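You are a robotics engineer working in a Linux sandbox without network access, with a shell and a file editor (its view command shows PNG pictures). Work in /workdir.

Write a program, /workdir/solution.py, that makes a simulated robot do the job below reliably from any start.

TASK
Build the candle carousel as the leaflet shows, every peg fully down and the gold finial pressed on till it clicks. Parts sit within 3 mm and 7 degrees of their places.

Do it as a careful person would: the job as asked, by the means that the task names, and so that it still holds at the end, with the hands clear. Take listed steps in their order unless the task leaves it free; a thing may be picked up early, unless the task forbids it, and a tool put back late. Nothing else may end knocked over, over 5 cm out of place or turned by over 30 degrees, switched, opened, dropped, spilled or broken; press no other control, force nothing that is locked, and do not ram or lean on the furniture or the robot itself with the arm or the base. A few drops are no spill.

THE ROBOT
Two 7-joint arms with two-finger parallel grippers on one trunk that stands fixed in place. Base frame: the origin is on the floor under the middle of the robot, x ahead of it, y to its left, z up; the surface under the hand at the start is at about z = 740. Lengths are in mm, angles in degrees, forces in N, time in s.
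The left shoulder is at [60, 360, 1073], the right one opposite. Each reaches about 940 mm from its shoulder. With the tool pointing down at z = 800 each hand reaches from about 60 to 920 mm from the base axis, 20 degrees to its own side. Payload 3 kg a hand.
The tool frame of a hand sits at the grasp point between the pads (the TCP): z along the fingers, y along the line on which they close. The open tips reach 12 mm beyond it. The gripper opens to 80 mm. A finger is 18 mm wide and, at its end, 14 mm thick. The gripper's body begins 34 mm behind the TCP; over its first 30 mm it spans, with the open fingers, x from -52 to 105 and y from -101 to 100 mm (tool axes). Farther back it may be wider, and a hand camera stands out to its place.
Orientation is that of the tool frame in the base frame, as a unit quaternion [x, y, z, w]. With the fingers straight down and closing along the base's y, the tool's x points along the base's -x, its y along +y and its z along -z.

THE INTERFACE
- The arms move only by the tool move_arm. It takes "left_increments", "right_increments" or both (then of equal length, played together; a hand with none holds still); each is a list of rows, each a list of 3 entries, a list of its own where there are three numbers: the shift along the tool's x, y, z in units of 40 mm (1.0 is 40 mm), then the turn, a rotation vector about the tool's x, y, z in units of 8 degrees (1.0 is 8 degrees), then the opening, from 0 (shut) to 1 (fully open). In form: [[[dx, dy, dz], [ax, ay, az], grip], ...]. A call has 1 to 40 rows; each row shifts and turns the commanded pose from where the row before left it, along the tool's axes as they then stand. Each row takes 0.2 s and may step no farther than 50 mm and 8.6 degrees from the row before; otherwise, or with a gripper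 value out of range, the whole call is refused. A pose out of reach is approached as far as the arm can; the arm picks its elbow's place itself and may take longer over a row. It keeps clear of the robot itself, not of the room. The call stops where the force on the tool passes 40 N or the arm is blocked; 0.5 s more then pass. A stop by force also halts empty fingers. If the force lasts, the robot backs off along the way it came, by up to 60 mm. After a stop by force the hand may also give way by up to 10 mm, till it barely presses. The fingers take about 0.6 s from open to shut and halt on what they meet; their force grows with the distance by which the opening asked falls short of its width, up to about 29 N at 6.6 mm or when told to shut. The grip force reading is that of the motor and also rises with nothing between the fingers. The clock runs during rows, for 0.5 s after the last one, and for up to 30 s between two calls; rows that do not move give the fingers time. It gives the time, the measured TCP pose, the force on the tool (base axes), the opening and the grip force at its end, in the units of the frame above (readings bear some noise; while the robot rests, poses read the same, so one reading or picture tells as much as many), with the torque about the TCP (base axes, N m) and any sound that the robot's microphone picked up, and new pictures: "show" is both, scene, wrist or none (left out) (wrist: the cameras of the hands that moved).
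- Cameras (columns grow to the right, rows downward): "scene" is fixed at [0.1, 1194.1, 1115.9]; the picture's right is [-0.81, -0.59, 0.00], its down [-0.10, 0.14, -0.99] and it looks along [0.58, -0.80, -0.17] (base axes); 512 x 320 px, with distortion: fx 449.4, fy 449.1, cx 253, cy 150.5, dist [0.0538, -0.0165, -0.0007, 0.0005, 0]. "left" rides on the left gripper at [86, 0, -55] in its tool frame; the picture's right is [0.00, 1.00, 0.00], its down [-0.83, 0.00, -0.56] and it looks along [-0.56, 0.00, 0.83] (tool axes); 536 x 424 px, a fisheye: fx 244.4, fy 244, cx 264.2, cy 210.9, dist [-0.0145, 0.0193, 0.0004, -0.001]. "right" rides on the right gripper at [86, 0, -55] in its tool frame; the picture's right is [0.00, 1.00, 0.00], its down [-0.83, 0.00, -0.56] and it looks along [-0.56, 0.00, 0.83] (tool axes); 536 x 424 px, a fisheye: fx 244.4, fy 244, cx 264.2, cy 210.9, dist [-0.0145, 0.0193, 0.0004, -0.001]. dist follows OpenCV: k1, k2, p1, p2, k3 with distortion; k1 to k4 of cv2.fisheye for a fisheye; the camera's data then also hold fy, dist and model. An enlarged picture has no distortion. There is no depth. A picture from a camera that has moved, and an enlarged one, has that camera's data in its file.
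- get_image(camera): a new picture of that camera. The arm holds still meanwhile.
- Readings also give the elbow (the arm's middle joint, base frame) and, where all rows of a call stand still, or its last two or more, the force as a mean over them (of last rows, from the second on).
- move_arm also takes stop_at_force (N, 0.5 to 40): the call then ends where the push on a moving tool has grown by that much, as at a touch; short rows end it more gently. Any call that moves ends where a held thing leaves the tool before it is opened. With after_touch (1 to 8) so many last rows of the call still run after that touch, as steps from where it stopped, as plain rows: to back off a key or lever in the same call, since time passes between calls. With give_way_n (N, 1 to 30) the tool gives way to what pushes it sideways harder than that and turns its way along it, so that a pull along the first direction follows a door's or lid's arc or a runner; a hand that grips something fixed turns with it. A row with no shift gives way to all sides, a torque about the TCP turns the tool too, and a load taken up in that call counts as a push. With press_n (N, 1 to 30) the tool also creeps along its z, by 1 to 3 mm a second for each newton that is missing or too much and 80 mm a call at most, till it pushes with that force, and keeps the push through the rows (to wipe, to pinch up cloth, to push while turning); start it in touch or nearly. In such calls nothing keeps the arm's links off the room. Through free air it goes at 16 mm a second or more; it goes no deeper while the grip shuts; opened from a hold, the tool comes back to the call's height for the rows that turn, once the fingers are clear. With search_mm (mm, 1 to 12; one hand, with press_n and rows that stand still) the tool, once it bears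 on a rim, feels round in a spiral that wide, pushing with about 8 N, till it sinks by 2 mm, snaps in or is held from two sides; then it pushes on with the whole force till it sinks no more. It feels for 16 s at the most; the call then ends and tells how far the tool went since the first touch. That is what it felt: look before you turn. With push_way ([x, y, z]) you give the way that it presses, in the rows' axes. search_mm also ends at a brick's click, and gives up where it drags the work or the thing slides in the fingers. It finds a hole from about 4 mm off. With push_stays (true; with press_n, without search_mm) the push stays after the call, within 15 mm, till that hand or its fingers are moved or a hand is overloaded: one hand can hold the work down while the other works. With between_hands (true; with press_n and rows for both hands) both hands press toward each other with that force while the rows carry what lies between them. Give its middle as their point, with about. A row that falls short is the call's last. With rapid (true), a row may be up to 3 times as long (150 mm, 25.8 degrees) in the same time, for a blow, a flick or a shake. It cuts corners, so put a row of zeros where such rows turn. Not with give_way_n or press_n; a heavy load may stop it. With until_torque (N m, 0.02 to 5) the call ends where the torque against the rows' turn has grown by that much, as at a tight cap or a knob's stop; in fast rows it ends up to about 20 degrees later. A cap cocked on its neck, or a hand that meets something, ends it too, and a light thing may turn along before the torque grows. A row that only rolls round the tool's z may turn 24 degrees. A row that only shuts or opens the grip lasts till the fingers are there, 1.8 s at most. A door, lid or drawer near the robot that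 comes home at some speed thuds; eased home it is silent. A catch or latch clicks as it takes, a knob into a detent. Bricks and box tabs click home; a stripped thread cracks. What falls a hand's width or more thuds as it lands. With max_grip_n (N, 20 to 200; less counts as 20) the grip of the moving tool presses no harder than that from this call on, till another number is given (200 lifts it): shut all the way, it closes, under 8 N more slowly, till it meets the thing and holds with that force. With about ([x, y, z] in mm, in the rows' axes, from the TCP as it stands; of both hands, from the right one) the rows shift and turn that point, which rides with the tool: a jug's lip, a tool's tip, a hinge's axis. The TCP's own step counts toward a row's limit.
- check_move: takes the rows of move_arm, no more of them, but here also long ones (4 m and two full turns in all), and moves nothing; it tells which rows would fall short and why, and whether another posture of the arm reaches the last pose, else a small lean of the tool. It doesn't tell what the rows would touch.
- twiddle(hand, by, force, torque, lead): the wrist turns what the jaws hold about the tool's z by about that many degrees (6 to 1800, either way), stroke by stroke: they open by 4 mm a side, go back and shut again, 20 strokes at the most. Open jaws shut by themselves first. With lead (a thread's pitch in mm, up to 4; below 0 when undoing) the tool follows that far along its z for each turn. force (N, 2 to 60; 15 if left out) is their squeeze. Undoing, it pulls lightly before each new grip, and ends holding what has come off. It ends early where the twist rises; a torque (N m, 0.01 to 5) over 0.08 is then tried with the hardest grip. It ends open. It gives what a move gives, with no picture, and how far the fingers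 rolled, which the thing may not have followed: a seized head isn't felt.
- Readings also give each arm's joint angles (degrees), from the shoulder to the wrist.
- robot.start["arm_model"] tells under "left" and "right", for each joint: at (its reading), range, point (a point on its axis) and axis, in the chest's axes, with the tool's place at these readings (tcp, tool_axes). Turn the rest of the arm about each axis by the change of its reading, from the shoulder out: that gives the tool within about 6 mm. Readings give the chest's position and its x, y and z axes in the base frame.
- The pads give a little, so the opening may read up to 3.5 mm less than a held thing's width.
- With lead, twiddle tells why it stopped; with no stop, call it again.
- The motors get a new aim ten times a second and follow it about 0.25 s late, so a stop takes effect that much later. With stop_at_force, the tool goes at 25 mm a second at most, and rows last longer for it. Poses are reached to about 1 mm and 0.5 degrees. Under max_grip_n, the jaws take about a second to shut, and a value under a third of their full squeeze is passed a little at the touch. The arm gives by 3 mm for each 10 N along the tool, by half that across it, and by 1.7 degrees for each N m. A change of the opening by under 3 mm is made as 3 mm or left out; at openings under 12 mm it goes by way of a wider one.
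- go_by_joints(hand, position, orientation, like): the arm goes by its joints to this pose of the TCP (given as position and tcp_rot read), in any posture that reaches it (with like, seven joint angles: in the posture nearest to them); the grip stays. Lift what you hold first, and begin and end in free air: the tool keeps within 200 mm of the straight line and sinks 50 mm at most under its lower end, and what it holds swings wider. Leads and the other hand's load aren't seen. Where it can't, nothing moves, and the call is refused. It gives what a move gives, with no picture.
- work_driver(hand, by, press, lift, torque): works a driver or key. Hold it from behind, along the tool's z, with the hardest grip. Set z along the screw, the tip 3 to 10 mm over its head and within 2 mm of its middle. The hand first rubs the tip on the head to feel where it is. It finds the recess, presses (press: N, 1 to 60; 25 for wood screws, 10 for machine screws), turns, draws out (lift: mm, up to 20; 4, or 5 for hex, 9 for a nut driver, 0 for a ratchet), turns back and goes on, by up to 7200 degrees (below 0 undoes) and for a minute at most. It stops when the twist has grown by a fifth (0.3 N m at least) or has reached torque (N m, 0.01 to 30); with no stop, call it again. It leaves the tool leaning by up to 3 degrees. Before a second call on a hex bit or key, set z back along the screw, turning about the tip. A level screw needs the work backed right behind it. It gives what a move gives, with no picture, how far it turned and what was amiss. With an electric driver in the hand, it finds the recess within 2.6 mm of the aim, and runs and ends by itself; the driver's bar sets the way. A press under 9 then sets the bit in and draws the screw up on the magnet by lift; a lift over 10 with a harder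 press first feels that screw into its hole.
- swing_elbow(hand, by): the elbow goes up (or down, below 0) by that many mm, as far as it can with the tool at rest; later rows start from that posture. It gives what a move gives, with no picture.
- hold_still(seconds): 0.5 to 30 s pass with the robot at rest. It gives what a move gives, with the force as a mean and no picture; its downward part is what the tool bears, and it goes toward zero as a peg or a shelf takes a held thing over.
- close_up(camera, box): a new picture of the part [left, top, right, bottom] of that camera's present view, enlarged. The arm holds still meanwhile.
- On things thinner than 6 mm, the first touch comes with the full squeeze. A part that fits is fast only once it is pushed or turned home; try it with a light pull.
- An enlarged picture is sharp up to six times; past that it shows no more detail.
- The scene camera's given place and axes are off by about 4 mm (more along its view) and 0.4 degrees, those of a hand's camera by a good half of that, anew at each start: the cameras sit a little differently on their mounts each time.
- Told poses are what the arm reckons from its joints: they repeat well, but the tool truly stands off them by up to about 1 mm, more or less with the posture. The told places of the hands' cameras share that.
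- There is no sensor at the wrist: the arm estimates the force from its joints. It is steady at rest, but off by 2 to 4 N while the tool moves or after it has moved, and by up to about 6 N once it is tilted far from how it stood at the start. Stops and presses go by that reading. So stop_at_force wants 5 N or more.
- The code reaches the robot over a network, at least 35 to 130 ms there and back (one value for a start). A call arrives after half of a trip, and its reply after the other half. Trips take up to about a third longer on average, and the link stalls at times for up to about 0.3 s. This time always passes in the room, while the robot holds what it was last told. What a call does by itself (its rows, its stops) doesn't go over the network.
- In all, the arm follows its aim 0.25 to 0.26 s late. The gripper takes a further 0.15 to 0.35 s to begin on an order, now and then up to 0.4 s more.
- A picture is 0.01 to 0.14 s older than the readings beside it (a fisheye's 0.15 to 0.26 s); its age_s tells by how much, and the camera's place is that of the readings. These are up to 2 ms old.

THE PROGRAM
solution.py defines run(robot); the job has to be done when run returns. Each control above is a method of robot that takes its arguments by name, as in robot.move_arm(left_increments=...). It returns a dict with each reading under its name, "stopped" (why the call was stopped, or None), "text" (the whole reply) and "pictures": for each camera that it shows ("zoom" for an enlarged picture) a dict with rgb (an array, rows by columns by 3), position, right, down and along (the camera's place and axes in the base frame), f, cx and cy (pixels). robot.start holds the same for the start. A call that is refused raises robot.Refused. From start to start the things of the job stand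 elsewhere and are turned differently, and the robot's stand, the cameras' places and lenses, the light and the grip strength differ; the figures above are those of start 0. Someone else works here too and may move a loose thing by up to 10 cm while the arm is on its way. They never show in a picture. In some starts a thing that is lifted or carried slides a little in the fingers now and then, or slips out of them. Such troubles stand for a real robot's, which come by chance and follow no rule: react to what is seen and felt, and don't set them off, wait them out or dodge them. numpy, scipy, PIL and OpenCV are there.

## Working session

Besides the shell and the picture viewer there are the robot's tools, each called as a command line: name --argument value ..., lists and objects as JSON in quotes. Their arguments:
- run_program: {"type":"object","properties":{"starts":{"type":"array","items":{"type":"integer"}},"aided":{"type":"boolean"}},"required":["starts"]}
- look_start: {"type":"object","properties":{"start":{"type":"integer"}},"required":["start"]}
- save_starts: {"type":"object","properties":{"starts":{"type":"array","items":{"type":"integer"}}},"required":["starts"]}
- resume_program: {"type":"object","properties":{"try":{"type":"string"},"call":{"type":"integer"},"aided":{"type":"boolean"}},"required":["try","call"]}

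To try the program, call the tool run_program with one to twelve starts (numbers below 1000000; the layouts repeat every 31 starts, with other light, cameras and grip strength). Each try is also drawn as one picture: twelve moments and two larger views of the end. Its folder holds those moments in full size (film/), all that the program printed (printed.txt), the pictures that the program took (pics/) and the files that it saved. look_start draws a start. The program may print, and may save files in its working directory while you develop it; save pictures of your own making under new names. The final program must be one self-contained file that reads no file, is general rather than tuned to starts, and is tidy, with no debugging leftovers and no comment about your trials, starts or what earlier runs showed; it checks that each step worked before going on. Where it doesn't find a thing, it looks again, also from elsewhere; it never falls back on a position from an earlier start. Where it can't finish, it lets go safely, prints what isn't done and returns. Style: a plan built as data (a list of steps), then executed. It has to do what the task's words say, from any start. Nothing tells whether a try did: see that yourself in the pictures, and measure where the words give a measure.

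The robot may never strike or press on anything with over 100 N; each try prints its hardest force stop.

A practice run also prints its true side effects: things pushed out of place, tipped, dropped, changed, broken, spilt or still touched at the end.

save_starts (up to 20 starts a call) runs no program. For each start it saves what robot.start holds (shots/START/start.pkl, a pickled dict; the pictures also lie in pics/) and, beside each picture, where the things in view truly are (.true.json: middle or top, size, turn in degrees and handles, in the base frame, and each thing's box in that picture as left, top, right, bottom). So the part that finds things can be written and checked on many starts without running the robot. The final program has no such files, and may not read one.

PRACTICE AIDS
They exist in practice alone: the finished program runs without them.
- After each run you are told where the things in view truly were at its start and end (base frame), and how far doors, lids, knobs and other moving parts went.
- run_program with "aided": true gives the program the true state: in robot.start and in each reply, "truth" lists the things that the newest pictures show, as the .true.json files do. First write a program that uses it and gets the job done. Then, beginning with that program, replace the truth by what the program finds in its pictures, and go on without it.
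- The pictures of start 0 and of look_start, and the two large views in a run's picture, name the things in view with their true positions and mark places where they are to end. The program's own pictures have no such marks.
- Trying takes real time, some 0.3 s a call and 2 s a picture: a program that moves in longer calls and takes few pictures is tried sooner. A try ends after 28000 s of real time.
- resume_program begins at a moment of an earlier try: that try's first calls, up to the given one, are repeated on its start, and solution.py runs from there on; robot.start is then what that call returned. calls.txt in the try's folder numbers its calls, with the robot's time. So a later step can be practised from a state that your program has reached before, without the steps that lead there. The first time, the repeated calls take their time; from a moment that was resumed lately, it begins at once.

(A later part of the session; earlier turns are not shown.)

```bash
cd /workdir && cat src/c_parts.py src/d_vision.py
```

```text
def plinth_shape():
    shape = Shape(2).lathe([(94.3, 0, RED), (94.3, 3, RED), (92, 6, RED), (92, 20, WOOD)]).bore((0, 0), 3.1, 20)
    for hole, cup in zip(ring(68, 3), ring(74, 3, 60)):
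        shape.bore(hole, 4.1, 20).lathe([(10.5, 20, GOLD), (10.5, 33, GOLD)], cup).bore(cup, 6.55, 33)
    return shape


def turntable_shape():
    shape = Shape(1.5).lathe([(2, 0, STEEL), (3, 2, STEEL), (3, 12, GOLD), (8, 12, GOLD), (8, 14, GREEN),
                              (46, 14, GREEN), (46, 25, GREEN), (6, 25, WOOD), (6, 80.5, WOOD), (3, 85.5, STEEL),
                              (3, 138, STEEL), (1.8, 140, STEEL)])
    for hole in ring(30, 3, 60):
        shape.bore(hole, 3.1, 25).bore(hole, 3.1, 14, -1)
    return shape


def snowman_shape():
    return Shape(1).lathe([(2, 0, WOOD), (3, 2, WOOD), (3, 10, WHITE), (8, 10, WHITE), (11.4, 15, WHITE),
                           (11.4, 25.2, WHITE), (7.9, 31.7, RED), (9.4, 31.7, RED), (9.4, 35.1, RED),
                           (7.8, 35.1, WHITE), (8.7, 39, WHITE), (8.5, 45, WHITE), (6.6, 48.4, BLACK),
                           (9.7, 48.4, BLACK), (9.7, 50.3, BLACK), (6, 50.3, BLACK), (5.2, 60, BLACK)])


def pillar_shape():
    return Shape(1.2).lathe([(2.2, 0, WOOD), (4, 3, WOOD), (4, 12, RED), (8.4, 12, RED), (8.4, 24, RED), (5.8, 28, RED),
                             (8.4, 41.5, RED), (8.4, 62.5, RED), (5.8, 76, RED), (8.4, 80, RED), (8.4, 92, RED),
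                             (4, 92, WOOD), (4, 101, WOOD), (2.2, 104, WOOD)])


def candle_shape():
    return Shape(1).lathe([(5.1, 0, WHITE), (6.3, 2, WHITE), (6.3, 52.7, WHITE), (2.3, 58.2, WHITE)])


def canopy_shape():
    shape = Shape(1.5)
    arm = np.vstack([ring(12.5, 16, -90)[:9] + (68, 0), [(7.217, 12.5), (-0.01, 0), (7.217, -12.5)]])
    for T in round_about(3):
        shape.block(carry(T, prism(arm, 0, 8)), WOOD, RED)
    shape.joined()
    for hole, r in [((0, 0), 3.55)] + [(hole, 4.45) for hole in ring(68, 3)]:
        shape.bore(hole, r, 8).bore(hole, r, 0, -1)
    return shape


def hub_shape():
    shape = Shape(1).lathe([(28, 0, RED), (28, 24, RED), (3, 24, WOOD), (3, 31, WOOD), (2, 33, WOOD)])
    for T in round_about(6):
        shape.slot(carry(T, [(13.9, -2.6, 24), (24.1, -2.6, 24), (24.1, 2.6, 24), (13.9, 2.6, 24)]))
    return shape.bore((0, 0), 3.1, 0, -1)


def finial_shape():
    return Shape(1).lathe([(7.7, 0, GOLD), (7.7, 10.6, GOLD), (4.7, 14.9, GOLD), (10, 20.7, GOLD), (9.9, 29.7, GOLD),
                           (0.4, 42.2, GOLD)]).bore((0, 0), 3, 0, -1)


def vane_shape():
    blade = [(x, side * y) for x, y in ((33, 5.8), (98.5, 18.5), (105, 10.1)) for side in (1, -1)]
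    shape = Shape(1.2).box(17.75, 0, 22.75, 4.45, 0, 10, WOOD).box(0, 0, 5, 2.45, -12, 0.01, WOOD)
    return shape.block(carry(shift(z=4.7) @ turn('x', 30), prism(blade, -1.1, 1.1)), WOOD).joined()


def left_tray_shape():
    shape = Shape(2).box(0, 0, 149.7, 129.7, 0, 8, WOOD).box(-60, 90, 68, 13, 8, 21, WOOD)
    return shape.box(-105, -35, 13, 68, 8, 19.5, WOOD).box(85, 66, 23, 23, 8, 21, WOOD)


def right_tray_shape():
    shape = Shape(2).box(0, 0, 149.7, 129.7, 0, 8, WOOD).box(-65, -60, 63, 13, 8, 22, WOOD)
    for x in range(-125, 126, 50):
        shape.box(x, 110, 9, 10.5, 8, 22, WOOD).box(x, 73, 4, 2.3, 8, 21, WOOD)
    return shape


def leaflet_shape():
    return Shape(2).block(carry(shift(z=4.5) @ turn('y', 28.5), corners((0, 4), (-210, 210), (0, 298))), WHITE)


# ---------------------------------------------------------------- pictures

MOUNT = shift(85.7, 0, -55) @ turn('y', -34.15) @ turn('z', 90)
OPPONENT = np.array([[1 / 3, 1 / 3, 1 / 3], [1.5, -1.5, 0], [0, -1.5, 1.5]], np.float32)


WAYS = 8
# For each ink the range of log brightness over its surroundings, of log red / green and of log blue / green.
INKS = {WOOD: ((-2, 2), (0.02, 0.36), (-0.45, -0.14)), RED: ((-3, 2), (0.42, 3), (-0.35, 0.3)),
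        GREEN: ((-3, 2), (-3, -0.15), (-0.6, -0.12)), GOLD: ((-3, 2), (0.08, 0.7), (-3, -0.55)),
        WHITE: ((-0.2, 3), (-0.03, 0.15), (-0.12, 0.06)), BLACK: ((-4, 0), (-0.05, 0.1), (-0.06, 0.11)),
        STEEL: ((-3, 3), (-0.15, 0.2), (-0.2, 0.15)), BLUE: ((-1, 1), (-0.26, -0.1), (0.1, 0.24))}


def sample(image, uv):
    uv = np.ascontiguousarray(uv, np.float32)
    flat = uv.reshape(-1, uv.shape[-2], 2)
    out = cv2.remap(image, flat, None, cv2.INTER_LINEAR, borderMode=cv2.BORDER_REPLICATE)
    return out.reshape(uv.shape[:-1] + image.shape[2:])


def camera_pose(picture):
    axes = np.column_stack([picture['right'], picture['down'], picture['along']])
    return pose(Rotation.from_matrix(axes).as_matrix(), picture['position'])


class View:
    """A picture with its camera's pose and the solids of the hand that took it."""

    def __init__(self, picture, T, hand=NOTHING, tool=None):
        self.picture, self.T, self.hand, self.tool = picture, T, hand, tool
        self.eye, self.f = T[:3, 3], picture['f']
        self.size = np.array(picture['rgb'].shape[1::-1])
        self.rgb = picture['rgb'].astype(np.float32)
        self.blurred = {}

    def project(self, points):
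        p = (np.asarray(points, float) - self.eye) @ self.T[:3, :3]
        pic = self.picture
        if pic.get('model') == 'fisheye':
            r = np.hypot(p[..., 0], p[..., 1]) + 1e-9
            t = np.arctan2(r, p[..., 2])
            scale = t * (1 + sum(k * t ** (2 * i + 2) for i, k in enumerate(pic['dist']))) / r
        else:
            scale = 1 / np.maximum(p[..., 2], 1e-3)
        return p[..., :2] * scale[..., None] * (pic['f'], pic.get('fy', pic['f'])) + (pic['cx'], pic['cy'])

    def holds(self, uv, margin=3):
        return ((uv > margin) & (uv < self.size - 1 - margin)).all(-1)

    def scale(self, point):
        """Pixels to the millimetre at a point."""
        return self.f / max((point - self.eye) @ self.T[:3, 2], 0.5 * norm(point - self.eye))

    def level(self, blur):
        blur = round(2 * np.log2(max(blur, 0.7))) / 2
        if blur not in self.blurred:
            self.blurred[blur] = cv2.GaussianBlur(cv2.transform(self.rgb, OPPONENT), (0, 0), 2 ** blur)
        return self.blurred[blur]

    @cached_property
    def colour(self):
        r, g, b = cv2.split(np.log(cv2.GaussianBlur(self.rgb, (0, 0), 1) + 10))
        light = (r + g + b) / 3
        return light - cv2.blur(light, (161, 161)), r - g, b - g

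    @cached_property
    def paint(self):
        """For each ink, how well each pixel matches it."""
        def match(ranges):
            off = [(c - np.clip(c, *r)) / s for c, r, s in zip(self.colour, ranges, (0.25, 0.05, 0.05))]
            return np.exp(-0.5 * sum(o * o for o in off))
        return np.stack([match(INKS[ink]) for ink in sorted(INKS)])

    @cached_property
    def gaps(self):
        """For each direction, how far each pixel is from an edge that runs that way."""
        image = self.level(1)
        slopes = np.stack([cv2.Sobel(image, -1, *d) * np.float32([1, 0.5, 0.5]) for d in ((1, 0), (0, 1))])
        grain = cv2.medianBlur(np.uint8(np.minimum(5 * norm(slopes, axis=0).max(2), 255)), 41) / 5
        dx, dy = 100 * slopes / np.maximum(0.08 * (image[..., 0] + 20), 2.2 * grain)[..., None]
        edge = cv2.Canny(dx.astype(np.int16), dy.astype(np.int16), 100, 180, L2gradient=True) > 0
        way = np.arctan2(2 * (dx * dy).sum(2), (dx * dx - dy * dy).sum(2)) / (2 * np.pi) * WAYS
        masks = [np.uint8(~edge | (np.abs(wrap(way - k, WAYS)) > 0.9)) for k in range(WAYS)]
        return np.stack([cv2.distanceTransform(mask, cv2.DIST_L2, 3) for mask in masks])

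    def look_up(self, maps, layers, points):
        u, v = np.moveaxis(np.clip(self.project(points) + 0.5, 0, self.size - 1).astype(int), -1, 0)
        return maps[layers, v, u]

    def visible(self, points, solids):
        keep = self.holds(self.project(points))
        keep[keep] = ~hidden(points[keep], self.eye, np.concatenate([solids, self.hand]))
        return keep


def mosaic(wide, tiles, centre, half, pitch):
    """A picture straight down from the wide view's place, pieced together from it and its enlarged tiles."""
    count, f = int(2 * half / pitch), (wide.eye[2] - centre[2]) / pitch
    cx, cy = (wide.eye[:2] - centre[:2]) * (1, -1) / pitch + count / 2
    u, v = np.meshgrid(np.arange(count), np.arange(count))
    points = np.stack([wide.eye[0] + (u - cx) * pitch, wide.eye[1] - (v - cy) * pitch, u * 0 + centre[2]], -1)
    coarse = sample(wide.rgb, wide.project(points))
    rgb, total = coarse * 1e-3, np.full((count, count, 1), 1e-3)
    for tile in tiles:
        uv = tile.project(points)
        weight = np.clip(np.minimum(uv - 2, tile.size - 3 - uv).min(-1, keepdims=True) / 30, 0, 1)
        patch = sample(tile.rgb, uv) * weight
        rgb, total = rgb + patch * (coarse * weight).sum((0, 1)) / (patch.sum((0, 1)) + 1), total + weight
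    return View({'rgb': rgb / total, 'f': f, 'cx': cx, 'cy': cy}, pose(at=wide.eye) @ turn('x', 180), wide.hand)


def trace(view, rows, reach):
    """Looks across each model edge for the picture's edge: its place, normal, offset and strength."""
    uv = view.project(rows[:, :3])
    along = unit(view.project(rows[:, :3] + 0.1 * rows[:, 3:6]) - uv)
    across = along[:, ::-1] * (-1, 1)
    step = max(0.7, reach / 5)
    s = np.arange(-12, 13) * step
    grid = uv[:, None] + s[None, :, None] * across[:, None]
    image = view.level(0.7 * step)
    lines = [sample(image, grid + k * 1.5 * step * along[:, None]) for k in (-1, 0, 1)]
    mean = sum(lines) / 3
    change = norm(mean[:, 2:] - mean[:, :-2], axis=2)
    slant = norm(lines[2] - lines[0], axis=2)[:, 1:-1] / 1.5
    left, mid, right = change[:, :-2], change[:, 1:-1], change[:, 2:]
    clean = np.maximum(mid - slant[:, 1:-1], 0) * (mid >= left) * (mid > right) / (mean[:, 2:-2, 0] + 20)
    strength = clean ** 2 / (clean ** 2 + 0.06 ** 2)
    offset = s[2:-2] + step * 0.5 * (left - right) / np.minimum(left - 2 * mid + right, -1e-6) * (clean > 0)
    best = (strength * np.exp(-0.5 * (offset / reach) ** 2)).argmax(1)
    pick = np.arange(len(uv)), best
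    return uv + offset[pick][:, None] * across, across, offset[pick], strength[pick]


def placed(rows, T, count):
    """At most so many of the rows of point, directions and ink, moved by T."""
    rows = rows[np.linspace(0, len(rows) - 1, min(count, len(rows))).astype(int)]
    return np.hstack([carry(T, rows[:, :3]), rows[:, 3:6] @ T[:3, :3].T, rows[:, -1:]])


def edges_in(view, shape, T, solids, count=900):
    """The model's edge points that the view can see."""
    rows = placed(shape.outline(carry(inv(T), view.eye)), T, count)
    return rows[view.visible(rows[:, :3], np.concatenate([place_planes(T, shape.solids), solids]))]


def rate(shape, poses, views, reach, solids=NOTHING, count=100):
    """How well the pictures bear out each of some poses that lie near the first one, from 0 to 1."""
    T, moves = poses[0], poses @ inv(poses[0])
    edge, paint, edge_count, paint_count = np.zeros(len(poses)), np.zeros(len(poses)), 0, 0
    for view in views:
        rows = edges_in(view, shape, T, solids, count)
        if len(rows) < 3:
            continue
        along = view.project(rows[:, :3] + 0.1 * rows[:, 3:6]) - view.project(rows[:, :3])
        ways = np.round(np.arctan2(along[:, 0], -along[:, 1]) / np.pi * WAYS).astype(int) % WAYS
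        gaps = view.look_up(view.gaps, ways, carry(moves, rows[:, :3])) / max(reach * view.scale(rows[0, :3]), 1)
        edge, edge_count = edge + (1 / (1 + gaps * gaps)).sum(1), edge_count + len(rows)
        facing = np.sum(shape.skin[:, 3:6] * unit(carry(inv(T), view.eye) - shape.skin[:, :3]), 1) > 0.3
        rows = placed(shape.skin[facing], T, count // 2)
        rows = rows[view.visible(rows[:, :3], np.concatenate([place_planes(T, shape.solids), solids]))]
        paint = paint + view.look_up(view.paint, rows[:, 6].astype(int), carry(moves, rows[:, :3])).sum(1)
        paint_count += len(rows)
    return edge / (edge_count + 0.1 * count) * (0.2 + 0.8 * paint / (paint_count + 1))


def polish(shape, T, views, spreads, slack, solids=NOTHING):
    """A random search round T in ever smaller spreads (mm); slack caps its steps (mm, degrees)."""
    random = np.random.default_rng(0)
    for spread in spreads:
        arms = carry(T, shape.skin[::5, :3]) - carry(T, shape.middle)
        inertia, axes = np.linalg.eigh(np.eye(3) * np.sum(arms * arms) - arms.T @ arms)
        steps = random.normal(size=(300, 6)) * spread * (np.arange(300) > 0)[:, None]
        steps[:, 3:] = steps[:, 3:] * np.minimum(np.degrees(np.sqrt(len(arms) / inertia)), 5) @ axes.T
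        steps *= np.minimum(1, np.array(slack) / steps.std(0))

        def moved(step):
            return pose(at=step[..., :3]) @ spin(step[..., 3:], carry(T, shape.middle)) @ T
        score = rate(shape, moved(steps), views, 0.6 * spread, solids, 160)
        T = moved(steps[np.argsort(-score)[:5]].mean(0))
    return T


def fit(shape, T, views, reaches, slack, solids=NOTHING, expected=None, middle=None):
    """The pose near T at which the model's edges lie on the pictures' edges.

    slack (mm, degrees) is how far it is likely to be from the expected pose, turning about its middle.
    """
    start, middle = T if expected is None else expected, shape.middle if middle is None else middle
    prior = np.diag(1 / np.array(slack, float) ** 2)
    for reach in reaches:
        matches = []
        for view in views:
            rows = edges_in(view, shape, T, solids)
            if len(rows) > 5:
                scale = view.scale(carry(T, middle))
                spot, across, _, strength = trace(view, rows, max(reach * scale, 1.0))
                matches.append((view, carry(inv(T), rows[:, :3]), spot, across, strength, max(reach * scale / 2, 0.6)))
        for _ in range(3):
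            pivot = carry(T, middle)
            H = prior.copy()
            pull = prior @ np.concatenate([carry(start, middle) - pivot, rotation_of(start @ inv(T))])
            for view, points, spot, across, strength, spread in matches:
                P = carry(T, points)
                uv = view.project(P)
                slope = np.sum((view.project(P + 0.01 * np.eye(3)[:, None]) - uv) * across, 2).T / 0.01
                J = np.hstack([slope, np.radians(np.cross(P - pivot, slope))])
                miss = np.sum((spot - uv) * across, 1)
                weight = strength / (1 + (miss / spread) ** 2) ** 2 / (2 * spread) ** 2
                H += J.T @ (J * weight[:, None])
                pull += J.T @ (miss * weight)
            step = np.linalg.solve(H, pull)
            T = shift(*step[:3]) @ spin(step[3:], pivot) @ T
    return T
```

```bash
cd /workdir && cat src/e_hand.py src/f_arm.py src/g_kinds.py
```

```text
# ---------------------------------------------------------------- the hand

def pads_shape(width):
    """The finger pads, with those edges that the hand's own camera sees sharply."""
    shape = Shape(0.5)
    for side in (-1, 1):
        shape.box(0, side * (width / 2 + 4.5), 8.5, 3.5, -4.6, 9.1, BLACK)
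    shape.edges = shape.edges[:0]
    for ends in (((-9, 1, -5.1), (-9, 8, -5.1)), ((9, 1, 9.65), (9, 8.5, 9.65)),
                 ((9, 9.28, -4.6), (9, 9.28, 9.1)), ((-8.5, 8.24, -5.1), (8, 8.24, -5.1))):
        for side in (-1, 1):
            shape.wire(*[(x, side * (width / 2 + y), z) for x, y, z in ends])
    return shape


@cache
def hand_shape(width):
    """The hand and wrist in the tool frame, with the fingers that far apart."""
    shape, w = Shape(3), width / 2
    for side in (-1, 1):
        shape.block(corners((-9, 9), (side * w, side * (w + 14.5)), (-7, 12)), BLACK)
        shape.block(np.vstack([corners((-9, 9), (side * (w + 8), side * (w + 15)), (-3,)),
                               corners((-10.5, 10.5), (side * (w + 14), side * (w + 26)), (-20, -35))]), WHITE)
    shape.step = 5
    shape.block(np.vstack([corners((-20, 20), (-101, 101), (-34,)), corners((-28, 28), (-101, 101), (-105,))]), WHITE)
    shape.box(-40, 0, 12, 17, -82, -41, BLACK).box(0, 0, 30, 88, -145, -105, WHITE)
    shape.block(prism(ring(57, 12), -270, -105), WHITE)
    return shape


@cache
def hand_points(width):
    """Points all over the hand and its camera."""
    stalk = np.vstack([corners((25,), (-14, 14), (-105, -80)), corners((80, 108), (-15, 15), (-80, -45))])
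    shapes = hand_shape(width), Shape(4).block(stalk, BLACK)
    points = np.vstack([rows[:, :3] for shape in shapes for rows in (shape.edges, shape.skin)])
    tips = corners((-9, 0, 9), [side * (width / 2 + y) for side in (-1, 1) for y in (0, 7, 14.5)], (12,))
    grain = np.where(points[:, 2:] > -30, 3, np.where(points[:, 2:] > -110, 7, 20))
    return np.vstack([tips, points[np.unique(np.hstack([points // grain, grain]), axis=0, return_index=True)[1]]])


# ---------------------------------------------------------------- the arms

UPPER_ARM, FOREARM, WRIST_OFFSET, HAND_LENGTH = 326.6, 392.8, 88, 207


class Trouble(Exception):
    """A step did not go as it should."""


def across(v, axis):
    return v - axis * np.sum(v * axis, -1, keepdims=True)


class Arm:
    """One arm: its reach, its moves, its fingers and its camera."""

    def __init__(self, robot, side):
        self.robot, self.side, self.reading = robot, side, robot.start
        self.sign = 1 if side == 'left' else -1
        chest = pose(np.transpose(robot.start['chest axes']), robot.start['chest position'])
        self.shoulder = carry(chest, robot.start['arm_model'][side]['point'][0])
        self.lens, self.mount, self.opening = robot.start['pictures'][side], MOUNT, self.width()
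        self.load, self.grip = None, SAME    # the thing in the fingers, and the tool's pose in that thing's axes

    def read(self, name):
        return np.array(self.reading[f'{self.side}_{name}'], float)

    def told(self):
        return pose(Rotation.from_quat(self.read('tcp_rot')).as_matrix(), self.read('position'))

    def width(self):
        return float(self.read('width'))

    def wrist(self, T):
        """With the elbow up: the place of the wrist, and the way from there along the forearm."""
        z = T[..., :3, 2]
        back = T[..., :3, 3] - HAND_LENGTH * z
        forearm = self.shoulder - back
        for _ in range(3):
            inward = self.shoulder - back - WRIST_OFFSET * unit(across(forearm, z))
            span = norm(inward, axis=-1, keepdims=True)
            rise = np.arccos(np.clip((FOREARM ** 2 + span ** 2 - UPPER_ARM ** 2) / (2 * FOREARM * span), -1, 1)) + 0.2
            forearm = np.cos(rise) * unit(inward) + np.sin(rise) * unit(across(UP, unit(inward)))
        return self.shoulder - inward, forearm

    def posture(self, T):
        """The wrist's distance from the shoulder, its bend, and the winding of the last joint."""
        wrist, forearm = self.wrist(T)
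        x, y = np.sum(forearm * T[..., :3, 0], -1), np.sum(forearm * T[..., :3, 1], -1)
        winding = wrap(np.degrees(np.arctan2(y, x)) + 45 * self.sign) - 45 * self.sign
        return norm(wrist - self.shoulder, axis=-1), angle(-forearm, T[..., :3, 2]), winding

    def strain(self, T):
        """How near the poses are to the arm's limits; infinite beyond them."""
        span, bend, winding = self.posture(T)
        nearness = np.stack([(span - 660) / 55, (400 - span) / 110, (50 - bend) / 40, (bend - 115) / 35,
                             (np.abs(winding + 45 * self.sign) - 100) / 58])
        return np.where(nearness.max(0) < 1, np.sum(np.maximum(nearness, 0) ** 2, 0), np.inf)

    def split(self, T):
        """A pose as position, lean and a yaw that is counted the way the last joint winds."""
        lean, out = swing(-UP, T[:3, 2]), T[:3, 3] - self.shoulder
        near = np.degrees(np.arctan2(out[1], out[0])) + self.posture(T)[2]
        return np.array([*T[:3, 3], *lean, near + wrap(heading(spin(-lean) @ T @ DOWN) - near)])

    def line(self, start, end, pace=48.0):
        """Poses from start to end, a row's length apart."""
        a, b = self.split(start), self.split(end)
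        if angle(start[:3, 0], end[:3, 0]) < 20:
            b[6] = a[6] + wrap(b[6] - a[6])
        count = int(np.ceil(max(norm((b - a)[:3]) / pace, norm((b - a)[3:]) / min(pace, 7.5), 1)))
        v = a + (b - a) * np.linspace(0, 1, count + 1)[1:, None]
        return pose(at=v[:, :3]) @ spin(v[:, 3:6]) @ turn('z', v[:, 6]) @ DOWN

    def path(self, stops, pace=48.0):
        return np.concatenate([self.line(a, b, pace) for a, b in zip([self.told(), *stops], stops)])

    def rows(self, start, path):
        steps = inv(np.concatenate([[start], path[:-1]])) @ path
        grip = float(np.clip(self.opening / 80, 0, 1))
        rows = [[(step[:3, 3] / 40).tolist(), (rotation_of(step) / 8).tolist(), grip] for step in steps]
        return {f'{self.side}_increments': rows}

    def reaches(self, *stops):
        path = self.path(stops)
        rows = self.rows(self.told(), path[::-1 - (len(path) - 1) // 40][::-1])
        return self.robot.check_move(**rows)['every row is in reach']

    def go(self, *stops, pace=48.0, **options):
        """Moves through the poses; tells whether it got to the last one."""
        start, path = self.told(), self.path(stops, pace)
        for first in range(0, len(path), 40):
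            part = path[first:first + 40]
            self.reading = self.robot.move_arm(**self.rows(start, part), **options)
            miss, start = inv(part[-1]) @ self.told(), part[-1]
            if self.reading['stopped'] or norm(miss[:3, 3]) > 5 or norm(rotation_of(miss)) > 4:
                return False
        return True

    def settle(self, T):
        """Comes to a pose as exactly as the arm will."""
        for _ in range(4):
            if norm((self.told() - T)[:2, 3]) > 0.2:
                self.go(T, T)

    def fingers(self, opening):
        self.opening = opening
        self.go(self.told())

    def points(self):
        """Points all over the hand and what it holds, in the tool's axes."""
        load = [carry(inv(self.grip), self.load.kind.points[::4])] if self.load else []
        return np.vstack([hand_points(round(self.width())), *load])

    def seen(self, picture):
        tool = camera_pose(picture) @ inv(MOUNT)
        return View(picture, tool @ self.mount, place_planes(tool, hand_shape(round(self.width())).solids), tool)

    def view(self):
        return self.seen(self.robot.get_image(camera=self.side)['pictures'][self.side])

    def zoom(self, points):
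        """An enlarged picture that takes in the points."""
        wide = View(self.lens, self.told() @ self.mount)
        uv = np.clip(wide.project(points), 0, wide.size)
        middle, half = (uv.min(0) + uv.max(0)) / 2, np.maximum(np.ptp(uv, axis=0) / 2, 30)
        box = np.clip([middle - half, middle + half + 1], 0, wide.size).astype(int).ravel().tolist()
        return self.seen(self.robot.close_up(camera=self.side, box=box)['pictures']['zoom'])

    def station(self, centre, distance):
        """A pose from which the camera looks down on a point, past the fingers."""
        stands = pose(at=centre) @ turn('y', np.arange(15, -35, -5)) @ DOWN
        stands = stands @ shift(*(distance * np.array([0.31, 0, -0.95]) - MOUNT[:3, 3]))
        return stands[np.argmin(self.strain(stands) + 0.05 * np.arange(len(stands)))]

    def calibrate(self):
        """Finds how the camera truly sits, from the finger pads in its picture; tells if it could."""
        self.fingers(44)
        width = self.width()
        pads, view = pads_shape(width), self.zoom(carry(self.told(), corners((-14, 14), (-38, 38), (-12, 14))))
        view.hand = NOTHING
        T = polish(pads, view.tool, [view], (4, 3, 2, 1, 0.5), (4, 4, 4, 0.01, 0.01, 0.01))
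        T = fit(pads, T, [view], (0.6, 0.4, 0.2, 0.15, 0.15), (4, 4, 4, 0.1, 0.1, 0.15))
        self.fingers(80)
        self.score = rate(pads, T[None], [view], 0.25)[0]
        if self.score < 0.6:
            return False
        self.mount = inv(T) @ view.T
        return True

    def sheet(self, centre, half):
        """A sharp picture of the square of table round a point."""
        quarters = [corners((-15 * i, half * i), (-15 * j, half * j), (0,)) for i in (-1, 1) for j in (-1, 1)]
        tiles = quarters if half > 150 else [np.vstack(quarters)]
        return mosaic(self.view(), [self.zoom(centre + tile) for tile in tiles], centre, half, 0.6)


# ---------------------------------------------------------------- the kinds of things

FREE, FLAT = (6, 6, 6, 20, 20, 20), (6, 6, 0.3, 0.2, 0.2, 10)


@dataclass(eq=False)
class Kind:
    """What all things of one sort share."""
    name: str
    shape: Shape
    count: int
    fold: int            # it looks the same after 1 / fold of a turn; 0 for a round thing
    key: tuple           # a point in it and that point's ink, to tell where to search
    rests: np.ndarray    # the ways it comes to rest
    pitch: float = 3.0   # the search's step
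    slack: tuple = FREE
    yaws: float = 360    # the range of headings that is searched

    @cached_property
    def points(self):
        return np.vstack([self.shape.skin[:, :3], self.shape.edges[:, :3]])

    @cached_property
    def radius(self):
        return norm(self.points - self.shape.middle, axis=1).max()

    @cached_property
    def resting(self):
        """Its poses on a surface at height 0, with the key point over the origin."""
        poses = []
        for rest in self.rests:
            points, key = carry(rest, self.points), carry(rest, self.key[:3])
            span = self.yaws if abs(rest[2, 2]) < 0.999 or self.fold == 1 else 360 / self.fold if self.fold else 1
            step = np.degrees(1.7 * self.pitch / norm((points - key)[:, :2], axis=1).max())
            yaws = turn('z', np.arange(-span / 2, span / 2, step))
            poses.append(yaws @ shift(-key[0], -key[1], -points[:, 2].min()) @ rest)
        return np.concatenate(poses)


def tipped(*degrees, axis='y'):
    return turn(axis, np.array(degrees, float))


LEAFLET = Kind('leaflet', leaflet_shape(), 1, 1, (30, 0, 55, WHITE), tipped(0), 12, FLAT, 50)
LEFT_TRAY = Kind('left tray', left_tray_shape(), 1, 1, (-30, 20, 8, WOOD), tipped(0), 12, FLAT)
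RIGHT_TRAY = Kind('right tray', right_tray_shape(), 1, 1, (0, -20, 8, WOOD), tipped(0), 12, FLAT)
PLINTH = Kind('plinth', plinth_shape(), 1, 3, (0, 0, 20, WOOD), tipped(0), 6, FLAT)
TURNTABLE = Kind('turntable', turntable_shape(), 1, 3, (0, 0, 25, GREEN), tipped(0, 18, 110), 6)
SNOWMAN = Kind('snowman', snowman_shape(), 3, 0, (0, 0, 22, WHITE), tipped(0, 68, 94))
PILLAR = Kind('pillar', pillar_shape(), 3, 0, (0, 0, 52, RED), tipped(0, 90))
CANDLE = Kind('candle', candle_shape(), 3, 0, (0, 0, 35, WHITE), tipped(0, 90))
CANOPY = Kind('canopy', canopy_shape(), 1, 3, (0, 0, 8, WOOD), tipped(0), 5)
HUB = Kind('hub', hub_shape(), 1, 6, (0, 0, 12, RED), tipped(0, 14, 90, 162), 4)
FINIAL = Kind('finial', finial_shape(), 1, 0, (0, 0, 24, GOLD), tipped(0, 84))
VANE = Kind('vane', vane_shape(), 6, 1, (50, 0, 5, WOOD),
            tipped(7, -5, 3, 0, -7, -6) @ tipped(-33, -81, 158, 131, 90, -125, axis='x'), 4.5)
FITTINGS = LEAFLET, LEFT_TRAY, RIGHT_TRAY, PLINTH
PARTS = TURNTABLE, HUB, PILLAR, CANOPY, FINIAL, SNOWMAN, CANDLE, VANE

# Where the trays hold parts, and how well a picture must bear out that one is there.
HOLDERS = {TURNTABLE: (LEFT_TRAY, product(shift(85, 66, 9), round_about(12)[:4]), 0.4),
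           PILLAR: (LEFT_TRAY, shift([-115, -60, -5], 90, 9), 0.15),
           CANOPY: (LEFT_TRAY, shift([5], -52, 16), 0.4),
           CANDLE: (RIGHT_TRAY, shift([-115, -65, -15], -60, 8.5), 0.2),
           VANE: (RIGHT_TRAY, shift(np.arange(-125, 126, 50), 110, 23.6) @ turn('z', -90) @ turn('y', 3), 0.38)}
```

```bash
cd /workdir && cat src/h_scene.py src/i_grips.py src/j_plan.py
```

```text
# ---------------------------------------------------------------- what is where

TABLE = 740.0
CORNER, CELLS = np.array([250, -900]), np.array([1000, 1800])


@dataclass(eq=False)
class Thing:
    kind: Kind
    T: np.ndarray
    state: str = 'loose'    # or 'held' or 'built'
    base: 'Thing' = None    # what it has been set into

    @property
    def middle(self):
        return carry(self.T, self.kind.shape.middle)

    @property
    def points(self):
        return carry(self.T, self.kind.points)


def cells(points):
    """The points' places in a map of the table, one cell to the millimetre."""
    return tuple(np.moveaxis(np.clip(points[..., :2] - CORNER, 0, CELLS - 1).astype(int), -1, 0))


def disc(radius):
    return cv2.getStructuringElement(cv2.MORPH_ELLIPSE, (2 * int(radius) + 1,) * 2)


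def relief(things):
    """The map of the height of whatever is uppermost."""
    heights = np.full(CELLS, TABLE, np.float32)
    for thing in things:
        points = thing.points
        np.maximum.at(heights, cells(points), points[:, 2])
    return cv2.morphologyEx(heights, cv2.MORPH_CLOSE, np.ones((5, 5), np.uint8))


def solids_of(things, near, within=120):
    close = [t for t in things if norm((t.middle - near)[:2]) < t.kind.radius + within]
    return np.concatenate([NOTHING] + [place_planes(t.T, t.kind.shape.solids) for t in close])


def refine(kind, T, views, others, spread, slack):
    """How well the pictures bear out the best pose near T, and that pose."""
    solids = solids_of(others, carry(T, kind.shape.middle))
    T = polish(kind.shape, T, views, spread * 0.7 ** np.arange(1 + np.log(0.75 / spread) // np.log(0.7)), slack, solids)
    T = fit(kind.shape, T, views, (1.0, 0.6), np.array(slack) / 3, solids)
    shown = max(view.visible(carry(T, kind.points[::9]), solids).mean() for view in views)
    return rate(kind.shape, T[None], views, 0.8, solids, 300)[0] * min(1, shown / 0.6) * (1 - 0.2 * (T[2, 2] < -0.4)), T


def distinct(kind, poses, count):
    """The first so many of the poses that differ from each other."""
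    chosen, marks = [], kind.points[::len(kind.points) // 8] * ((1, 1, 1) if kind.fold else (0, 0, 1))
    for T in poses:
        if all(norm(carry(T, marks) - carry(other, marks), axis=1).mean() > 2 * kind.pitch for other in chosen):
            chosen.append(T)
        if len(chosen) == count:
            break
    return chosen


class Scene:
    """The table and the things that have been found on it."""

    def __init__(self):
        self.things, self.table = [], np.ones(CELLS, np.uint8)

    def all(self, *kinds, state=None):
        return [t for t in self.things if t.kind in kinds and state in (None, t.state)]

    def but(self, *things):
        return [t for t in self.things if t not in things and t.state != 'held']

    def move(self, thing, T):
        """Gives a thing a new pose; what is built on it goes along."""
        for other in self.things:
            if other.base is thing:
                self.move(other, T @ inv(thing.T) @ other.T)
        thing.T = T

    def find_table(self, views):
        """Marks the table's top: the outline round its blue."""
        points = np.dstack([*(np.indices(CELLS // 2) * 2 + CORNER[:, None, None] + 1), np.full(CELLS // 2, TABLE)])
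        blue = sum(view.look_up(view.paint, BLUE, points) * view.holds(view.project(points)) for view in views)
        blue = cv2.morphologyEx(cv2.morphologyEx(np.uint8(blue > 0.6), cv2.MORPH_OPEN, disc(4)), cv2.MORPH_CLOSE, disc(20))
        _, labels, stats, _ = cv2.connectedComponentsWithStats(blue)
        large = np.uint8((stats[labels, 4] > 0.2 * stats[1:, 4].max()) & (labels > 0))
        self.table = cv2.fillConvexPoly(self.table * 0, 2 * cv2.convexHull(cv2.findNonZero(large)), 1)

    def guesses(self, kind, views, things):
        """The resting poses of a kind that the pictures bear out best."""
        spots = np.mgrid[0:CELLS[0]:kind.pitch, 0:CELLS[1]:kind.pitch].reshape(2, -1).T + CORNER
        spots = spots[cv2.dilate(self.table, disc(8))[cells(spots)] > 0]
        floor = relief([t for t in things if t.kind in FITTINGS and kind not in FITTINGS])[cells(spots)]
        spots = np.column_stack([spots, floor])[floor < TABLE + 40]
        likely = np.zeros(len(spots), bool)
        for height in np.unique(carry(kind.resting, kind.key[:3])[:, 2].round()):
            keys = spots + height * UP
            for view in views:
                paint = view.look_up(view.paint, kind.key[3], keys + prism(ring(8, 5), 0, 0)[:5, None]).max(0)
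                keep = view.holds(view.project(keys)) & (paint > 0.5) & ~likely
                for thing in things:
                    keep[keep] = ~hidden(keys[keep] + 6 * UP, view.eye, place_planes(thing.T, thing.kind.shape.solids))
                likely |= keep
        spots, found = spots[likely], []
        block = np.unique(spots[:, :2] // (40 * kind.pitch), axis=0, return_inverse=True)[1]
        for i in np.unique(block):
            group = spots[block == i]
            group = group[np.argsort(norm(group - group.mean(0), axis=1))]
            for rest in kind.resting:
                poses = pose(at=group) @ rest
                score = rate(kind.shape, poses, views, 0.6 * kind.pitch, count=60) * (1 - 0.2 * (rest[2, 2] < -0.4))
                found.append((score.max(), poses[score.argmax()]))
        return [T for _, T in sorted(found, key=lambda pair: -pair[0])]

    def is_taken(self, kind, T):
        """Whether the pose is off the table or runs into something that has been found."""
        others = [t for t in self.but() if (t.kind in FITTINGS) == (kind in FITTINGS)]
        solids, points = solids_of(others, carry(T, kind.shape.middle), kind.radius), carry(T, kind.shape.skin[::7, :3])
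        gap = (solids[..., :3] @ points.T + solids[..., 3:]).max(1).min(0, initial=99)
        return (gap < 2).mean() > 0.3 or (gap < -3).mean() > 0.04 or self.table[cells(points)].mean() < 0.45

    def accept(self, kind, poses, views, spread, slack, least):
        """Refines the poses and keeps the best as things."""
        rated = [refine(kind, T, views, self.but(), spread, slack) for T in poses]
        for score, T in sorted(rated, key=lambda pair: -pair[0]):
            if not self.is_taken(kind, T): LOG.append((kind.name, score, T, len(self.all(kind)) < kind.count and score > least))
            if score > least and len(self.all(kind)) < kind.count and not self.is_taken(kind, T):
                self.things.append(Thing(kind, T))

    def review(self, thing, views):
        """Corrects a thing's pose from close pictures; drops it and tells so if it is not there."""
        kind, others = thing.kind, self.but(thing)
        score, thing.T = refine(kind, thing.T, views, others, 2, FREE)
        LOG.append((kind.name, score, thing.T, 'review'))
        if score < 0.45 or (kind is VANE and thing.T[2, 2] < 0.99):
            guesses = [T for T in self.guesses(kind, views, others) if norm(carry(T, kind.shape.middle) - thing.middle) < 30]
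            rated = [refine(kind, T, views, others, kind.pitch, FREE) for T in distinct(kind, guesses, 10)]
            score, thing.T = max(rated + [(score, thing.T)], key=lambda pair: pair[0])
            LOG.append((kind.name, score, thing.T, 'again'))
        if score < 0.3:
            self.things.remove(thing)
            return False
        thing.T = fit(kind.shape, thing.T, views, (0.5, 0.3), FREE, solids_of(others, thing.middle))
        return True

    def search(self, kind, views, least=0.27):
        """Adds the things of a kind that are still missing and that the pictures show; tells if all are known."""
        tray, holders, enough = HOLDERS.get(kind, (None, (), 0))
        self.accept(kind, [t.T @ holder for t in self.all(tray) for holder in holders], views, 1.5, FLAT, enough)
        missing = kind.count - len(self.all(kind))
        if missing:
            guesses = (T for T in self.guesses(kind, views, self.but())[:400] if not self.is_taken(kind, T))
            self.accept(kind, distinct(kind, guesses, 8 + 8 * missing), views, kind.pitch, kind.slack, least)
        return len(self.all(kind)) == kind.count
LOG=[]


# ---------------------------------------------------------------- ways to hold the parts

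GRIP = np.dtype([('tool', float, (4, 4)), ('width', int), ('opening', int), ('cost', float)])
FLIPS = round_about(2)


def family(frames, width, opening, pitches, cost=0.0, back=(0, 3, 6), along='z'):
    """Grips that close along a frame's y and come from its z, pitched; the contact runs along its z or its x.

    Each is also drawn back from that line by some millimetres, for parts that lie close to a surface.
    """
    grips = []
    for pitch in pitches:
        for step in back if along == 'x' or abs(pitch) >= 30 else back[:1]:
            offset = shift(z=step) if along == 'x' else shift(x=step * np.sign(pitch))
            tools = product(frames, offset @ turn('y', pitch) @ DOWN @ shift(z=-2), FLIPS if along == 'x' else SAME)
            grips += [(tool, width, opening, cost + (step / 7) ** 2) for tool in tools]
    return np.array(grips, GRIP)


def on_axis(height, fold=0):
    """Frames on a turned part's axis, one for each heading that differs."""
    return turn('z', np.arange(0, 360 / fold if fold else 1, 15)) @ shift(z=height)


def on_bar(*rolls):
    return shift(22, 0, 5) @ tipped(*rolls, axis='x')


ANY, STEEP = np.arange(-75, 76, 15), np.arange(-45, 46, 15)
BLADE = shift(86, 0, 4.7) @ tipped(-60, 120, axis='x') @ shift(z=9) @ tipped(0, 20, -20, axis='x')[:, None]
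GRIPS = {kind: np.concatenate(families) for kind, families in {
    PLINTH: [family(turn('z', 60) @ shift(74) @ on_axis(31, 1), 21, 32, STEEP, back=(0,))],
    TURNTABLE: [family(on_axis(122, 3), 6, 18, STEEP, 0.3, (0,)), family(on_axis(70, 3), 12, 24, ANY, 0, (0,))],
    SNOWMAN: [family(on_axis(42), 19, 29, ANY), family(on_axis(26), 23, 31, ANY, 0.3)],
    PILLAR: [family(on_axis(85), 17, 26, ANY), family(on_axis(52), 17, 26, ANY, 0.2)],
    CANDLE: [family(on_axis(43), 13, 22, ANY), family(on_axis(30), 13, 22, ANY, 0.3)],
    CANOPY: [family(shift(44, 0, 6), 25, 35, STEEP, 0, (0, 3), 'x')],
    HUB: [family(on_axis(15, 6), 56, 67, ANY, 0, (0,)), family(on_axis(9, 6) @ DOWN, 56, 67, STEEP, 1, (0,))],
    FINIAL: [family(on_axis(25), 20, 29, ANY)],
    VANE: [family(on_bar(0), 9, 19, STEEP, 0, along='x'),
           family(on_bar(-9, 9), 10, 22, STEEP, 0.7, along='x'),
           family(on_bar(-18, 18), 11, 24, STEEP, 1.8, along='x'),
           family(on_bar(90, -90, 180), 10, 21, STEEP, 0.5, along='x'),
           family(shift(0, 0, -5) @ turn('x', 180), 5, 18, STEEP, 0.5, (0,), 'x'),
           family(BLADE, 2, 20, STEEP, 0, (0, 3), 'x')]}.items()}


def likenesses(kind):
    """The turns after which a part looks the same."""
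    return round_about(kind.fold or 24)


def levelled(kind, T):
    """The same pose; a round part's is turned about its axis so that its y is level."""
    return T if kind.fold else T @ turn('z', np.degrees(np.arctan2(T[2, 1], T[2, 0])))


# ---------------------------------------------------------------- choosing a grasp

class Room:
    """The space that the things leave for a hand that comes from above."""

    def __init__(self, things):
        maps = [relief(things)]
        for growth in (1, 2, 3, 4, 5):
            maps.append(cv2.dilate(maps[-1], disc(growth)))
        self.maps = np.stack(maps[1:])

    def rise(self, poses, points):
        """How far the poses must rise for the points to pass well over everything."""
        P = carry(poses, points)
        return (self.maps[-1][cells(P)] - P[..., 2]).max()

    def crowding(self, poses, points):
        """A cost for how near the hand's points come to things; infinite where they would touch."""
        P, body = carry(poses.astype(np.float32), points), points[:, 2] < -33
        (i, j), cost = cells(P), np.zeros(len(poses))
        for level, price in ((2, 0.3), (1, 1.0), (0, np.inf)):
            margin = np.where(body, 4 + 3 * level, 0.7 + 0.8 * level)
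            cost[(self.maps[level + 2 * body, i, j] + margin > P[..., 2]).any(1)] = price
        return cost

    def cost(self, arm, poses, grips, around=None):
        """The cost of each pose (one row for each grip); around also holds the part that is gripped."""
        tilt = angle(poses[..., :3, 2], -UP)
        cost = arm.strain(poses) + np.where(tilt < 80, 0.6 * (tilt / 60) ** 2, np.inf)
        wrist, forearm = arm.wrist(poses)
        for centre in (wrist, wrist + 120 * forearm):
            rim = centre[..., None, :] + np.vstack([prism(ring(65, 12), -45, -45)[:12], prism(ring(30, 6), -75, -75)[:6]])
            cost[(self.maps[-1][cells(rim)] > rim[..., 2]).any(-1)] = np.inf
        for width, opening in np.unique(grips[['width', 'opening']]).tolist():
            closed = hand_points(width)
            for room, points in ((self, closed[closed[:, 2] > -33]), (around or self, hand_points(opening))):
                todo = np.isfinite(cost) & ((grips['width'] == width) & (grips['opening'] == opening))[:, None]
                batches = np.array_split(poses[todo], 1 + todo.sum() // 200)
                cost[todo] += np.concatenate([room.crowding(batch, points) for batch in batches])
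        return cost


@dataclass(eq=False)
class Step:
    """One line of the leaflet: parts of a kind go into their seats in a base."""
    kind: Kind
    base: Kind
    seats: np.ndarray     # the parts' poses in the base's axes
    depth: float          # how far a part goes in
    gap: float = 20       # the height over the hole from which the camera sees both
    guide: Kind = None    # what gives the parts their heading, if not the base


@dataclass(eq=False)
class Grasp:
    thing: Thing
    arm: Arm
    grip: np.void
    tool: np.ndarray
    seat: np.ndarray = None    # the seat that it is meant for


def hands_clear(between, first, second):
    """Whether one hand keeps clear of another at each of some poses in that other's axes."""
    clear = np.ones(len(between), bool)
    for fingers, gap in ((True, 5), (False, 16)):
        tree = cKDTree(first[(first[:, 2] > -33) == fingers])
        for back in (0, 20):
            distance = tree.query(carry(between[clear] @ shift(z=-back), second), distance_upper_bound=30)[0]
            clear[clear] = (distance > gap + 11 * (second[:, 2] < -33)).all(1)
    return clear


class Planner:
    """Weighs the ways to take the parts of a step and to set them in, for the scene as it stands."""

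    def __init__(self, scene, arms, step):
        self.scene, self.arms, self.step, self.room = scene, arms, step, Room(scene.but())
        self.grips, self.seats = GRIPS[step.kind], free_seats(scene, step)
        self.setting_costs = cache(lambda arm: self.settings(arm, self.grips)[0])

    def settings(self, arm, grips):
        """For each grip and free seat, the least cost of setting the part in, and the part's pose then."""
        poses = product(self.seats, likenesses(self.step.kind))
        tools = poses[None] @ grips['tool'][:, None]
        low_camera = np.maximum(30 - tools[..., 2, :3] @ MOUNT[:3, 3], 0) / 60
        cost = (self.room.cost(arm, tools, grips) + low_camera).reshape(len(grips), len(self.seats), -1)
        return cost.min(2), self.seats @ likenesses(self.step.kind)[cost.argmin(2)]

    def takings(self, arm, thing, last):
        """For each grip, the least cost of taking the thing with it, and the tool's pose then."""
        tools = product(levelled(thing.kind, thing.T), likenesses(thing.kind))[None] @ self.grips['tool'][:, None]
        cost = Room(self.scene.but(thing)).cost(arm, tools, self.grips, self.room) + self.grips['cost'][:, None]
        if last:
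            cost += np.minimum(apart(last.tool, tools)[1] / 40, 1.5) if last.arm is arm else 1.5
        return cost.min(1), tools[np.arange(len(tools)), cost.argmin(1)]

    def choose(self, things, last=None):
        """The best grasp that leaves a seat for each of the other things; it keeps near the last one, if given."""
        takings = [[self.takings(arm, thing, last if last and last.thing is thing else None) for arm in self.arms]
                   for thing in things]
        taking, tools = (np.array([[pair[k] for pair in row] for row in takings]) for k in (0, 1))
        total = taking[..., None] + np.array([self.setting_costs(arm) for arm in self.arms])
        best = np.minimum(total.min((1, 2)), 30)
        pairs = sorted(zip(*linear_sum_assignment(best ** 2)), key=lambda pair: best[pair])
        for t, s in sorted(pairs, key=lambda pair: not last or things[pair[0]] is not last.thing):
            if best[t, s] < 30:
                a, g = np.unravel_index(total[t, ..., s].argmin(), taking[t].shape)
                return Grasp(things[t], self.arms[a], self.grips[g], tools[t, a, g], self.seats[s])
        for flat in np.argsort(taking, axis=None)[:min(40, np.isfinite(taking).sum())]:
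            t, a, g = np.unravel_index(flat, taking.shape)
            if self.handover(self.arms[a], self.grips[g]):
                return Grasp(things[t], self.arms[a], self.grips[g], tools[t, a, g])
        return None

    def seat_for(self, arm, grip, wanted):
        """The pose in which to set in a part that is held so, in the wanted seat if that can be done."""
        (cost,), (poses,) = self.settings(arm, np.array([grip]))
        cost = cost + (0 if wanted is None else 3 * (apart(poses, wanted)[0] > 9))
        return poses[cost.argmin()] if np.isfinite(cost.min()) else None

    def handover(self, giver, grip):
        """The giver's pose and the other hand's grip for passing a part on, so that it can be set in."""
        taker = self.arms[giver is self.arms[0]]
        cost = self.setting_costs(taker).min(1) + self.grips['cost']
        own = np.vstack([hand_points(grip['width']), hand_points(grip['opening'])])
        best = np.inf, None
        for g in np.argsort(cost)[:np.isfinite(cost).sum()]:
            if cost[g] + 1 > best[0]:
                break
            taken = self.grips[[g] * len(likenesses(self.step.kind))]
            taken['tool'] = likenesses(self.step.kind) @ taken['tool']
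            between = inv(grip['tool']) @ taken['tool']
            for k in np.flatnonzero(hands_clear(between, own, hand_points(self.grips[g]['opening']))):
                tools = MEETINGS @ between[k]
                facing = unit(tools[:, :3, 2] - MEETINGS[:, :3, 2])[:, 1] * giver.sign
                total = (cost[g] + giver.strain(MEETINGS) + taker.strain(tools) + taker.strain(tools @ shift(z=-70))
                         + 4 * (1 - facing) + np.where((facing > 0.6) & (tools[:, 2, 2] < 0.2), 0, np.inf))
                if total.min() < best[0]:
                    best = total.min(), (MEETINGS[total.argmin()], taken[k])
        return best[1]


MEETINGS = product(shift(470, 0, 1010), spin(np.array([(x, y, 0) for x in range(-90, 91, 15) for y in range(-45, 46, 15)])),
                   round_about(24), DOWN)


def seats_of(scene, step):
    """The seats of a step in the base frame, upright."""
    base, guide = scene.all(step.base)[0], scene.all(step.guide or step.base)[0]
    return pose(at=(base.T @ step.seats)[:, :3, 3]) @ turn('z', heading(guide.T) + heading(step.seats))


def free_seats(scene, step):
    built = scene.all(step.kind, state='built')
    return np.array([T for T in seats_of(scene, step) if all(norm((T - t.T)[:3, 3]) > 9 for t in built)])


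def in_ring(radius, count, start, z):
    return round_about(count, start) @ shift(radius, 0, z)


PLAN = [Step(TURNTABLE, PLINTH, in_ring(0, 1, 0, 8), 12, 45),
        Step(SNOWMAN, TURNTABLE, in_ring(30, 3, 60, 15), 10),
        Step(PILLAR, PLINTH, in_ring(68, 3, 0, 8), 12),
        Step(CANDLE, PLINTH, in_ring(74, 3, 60, 20), 13),
        Step(CANOPY, TURNTABLE, in_ring(0, 1, 0, 92), 48, 15, PLINTH),
        Step(HUB, TURNTABLE, in_ring(0, 1, 30, 128), 12, 45, PLINTH),
        Step(FINIAL, HUB, in_ring(0, 1, 0, 24), 9),
        Step(VANE, HUB, in_ring(19, 6, 0, 24), 12)]
```

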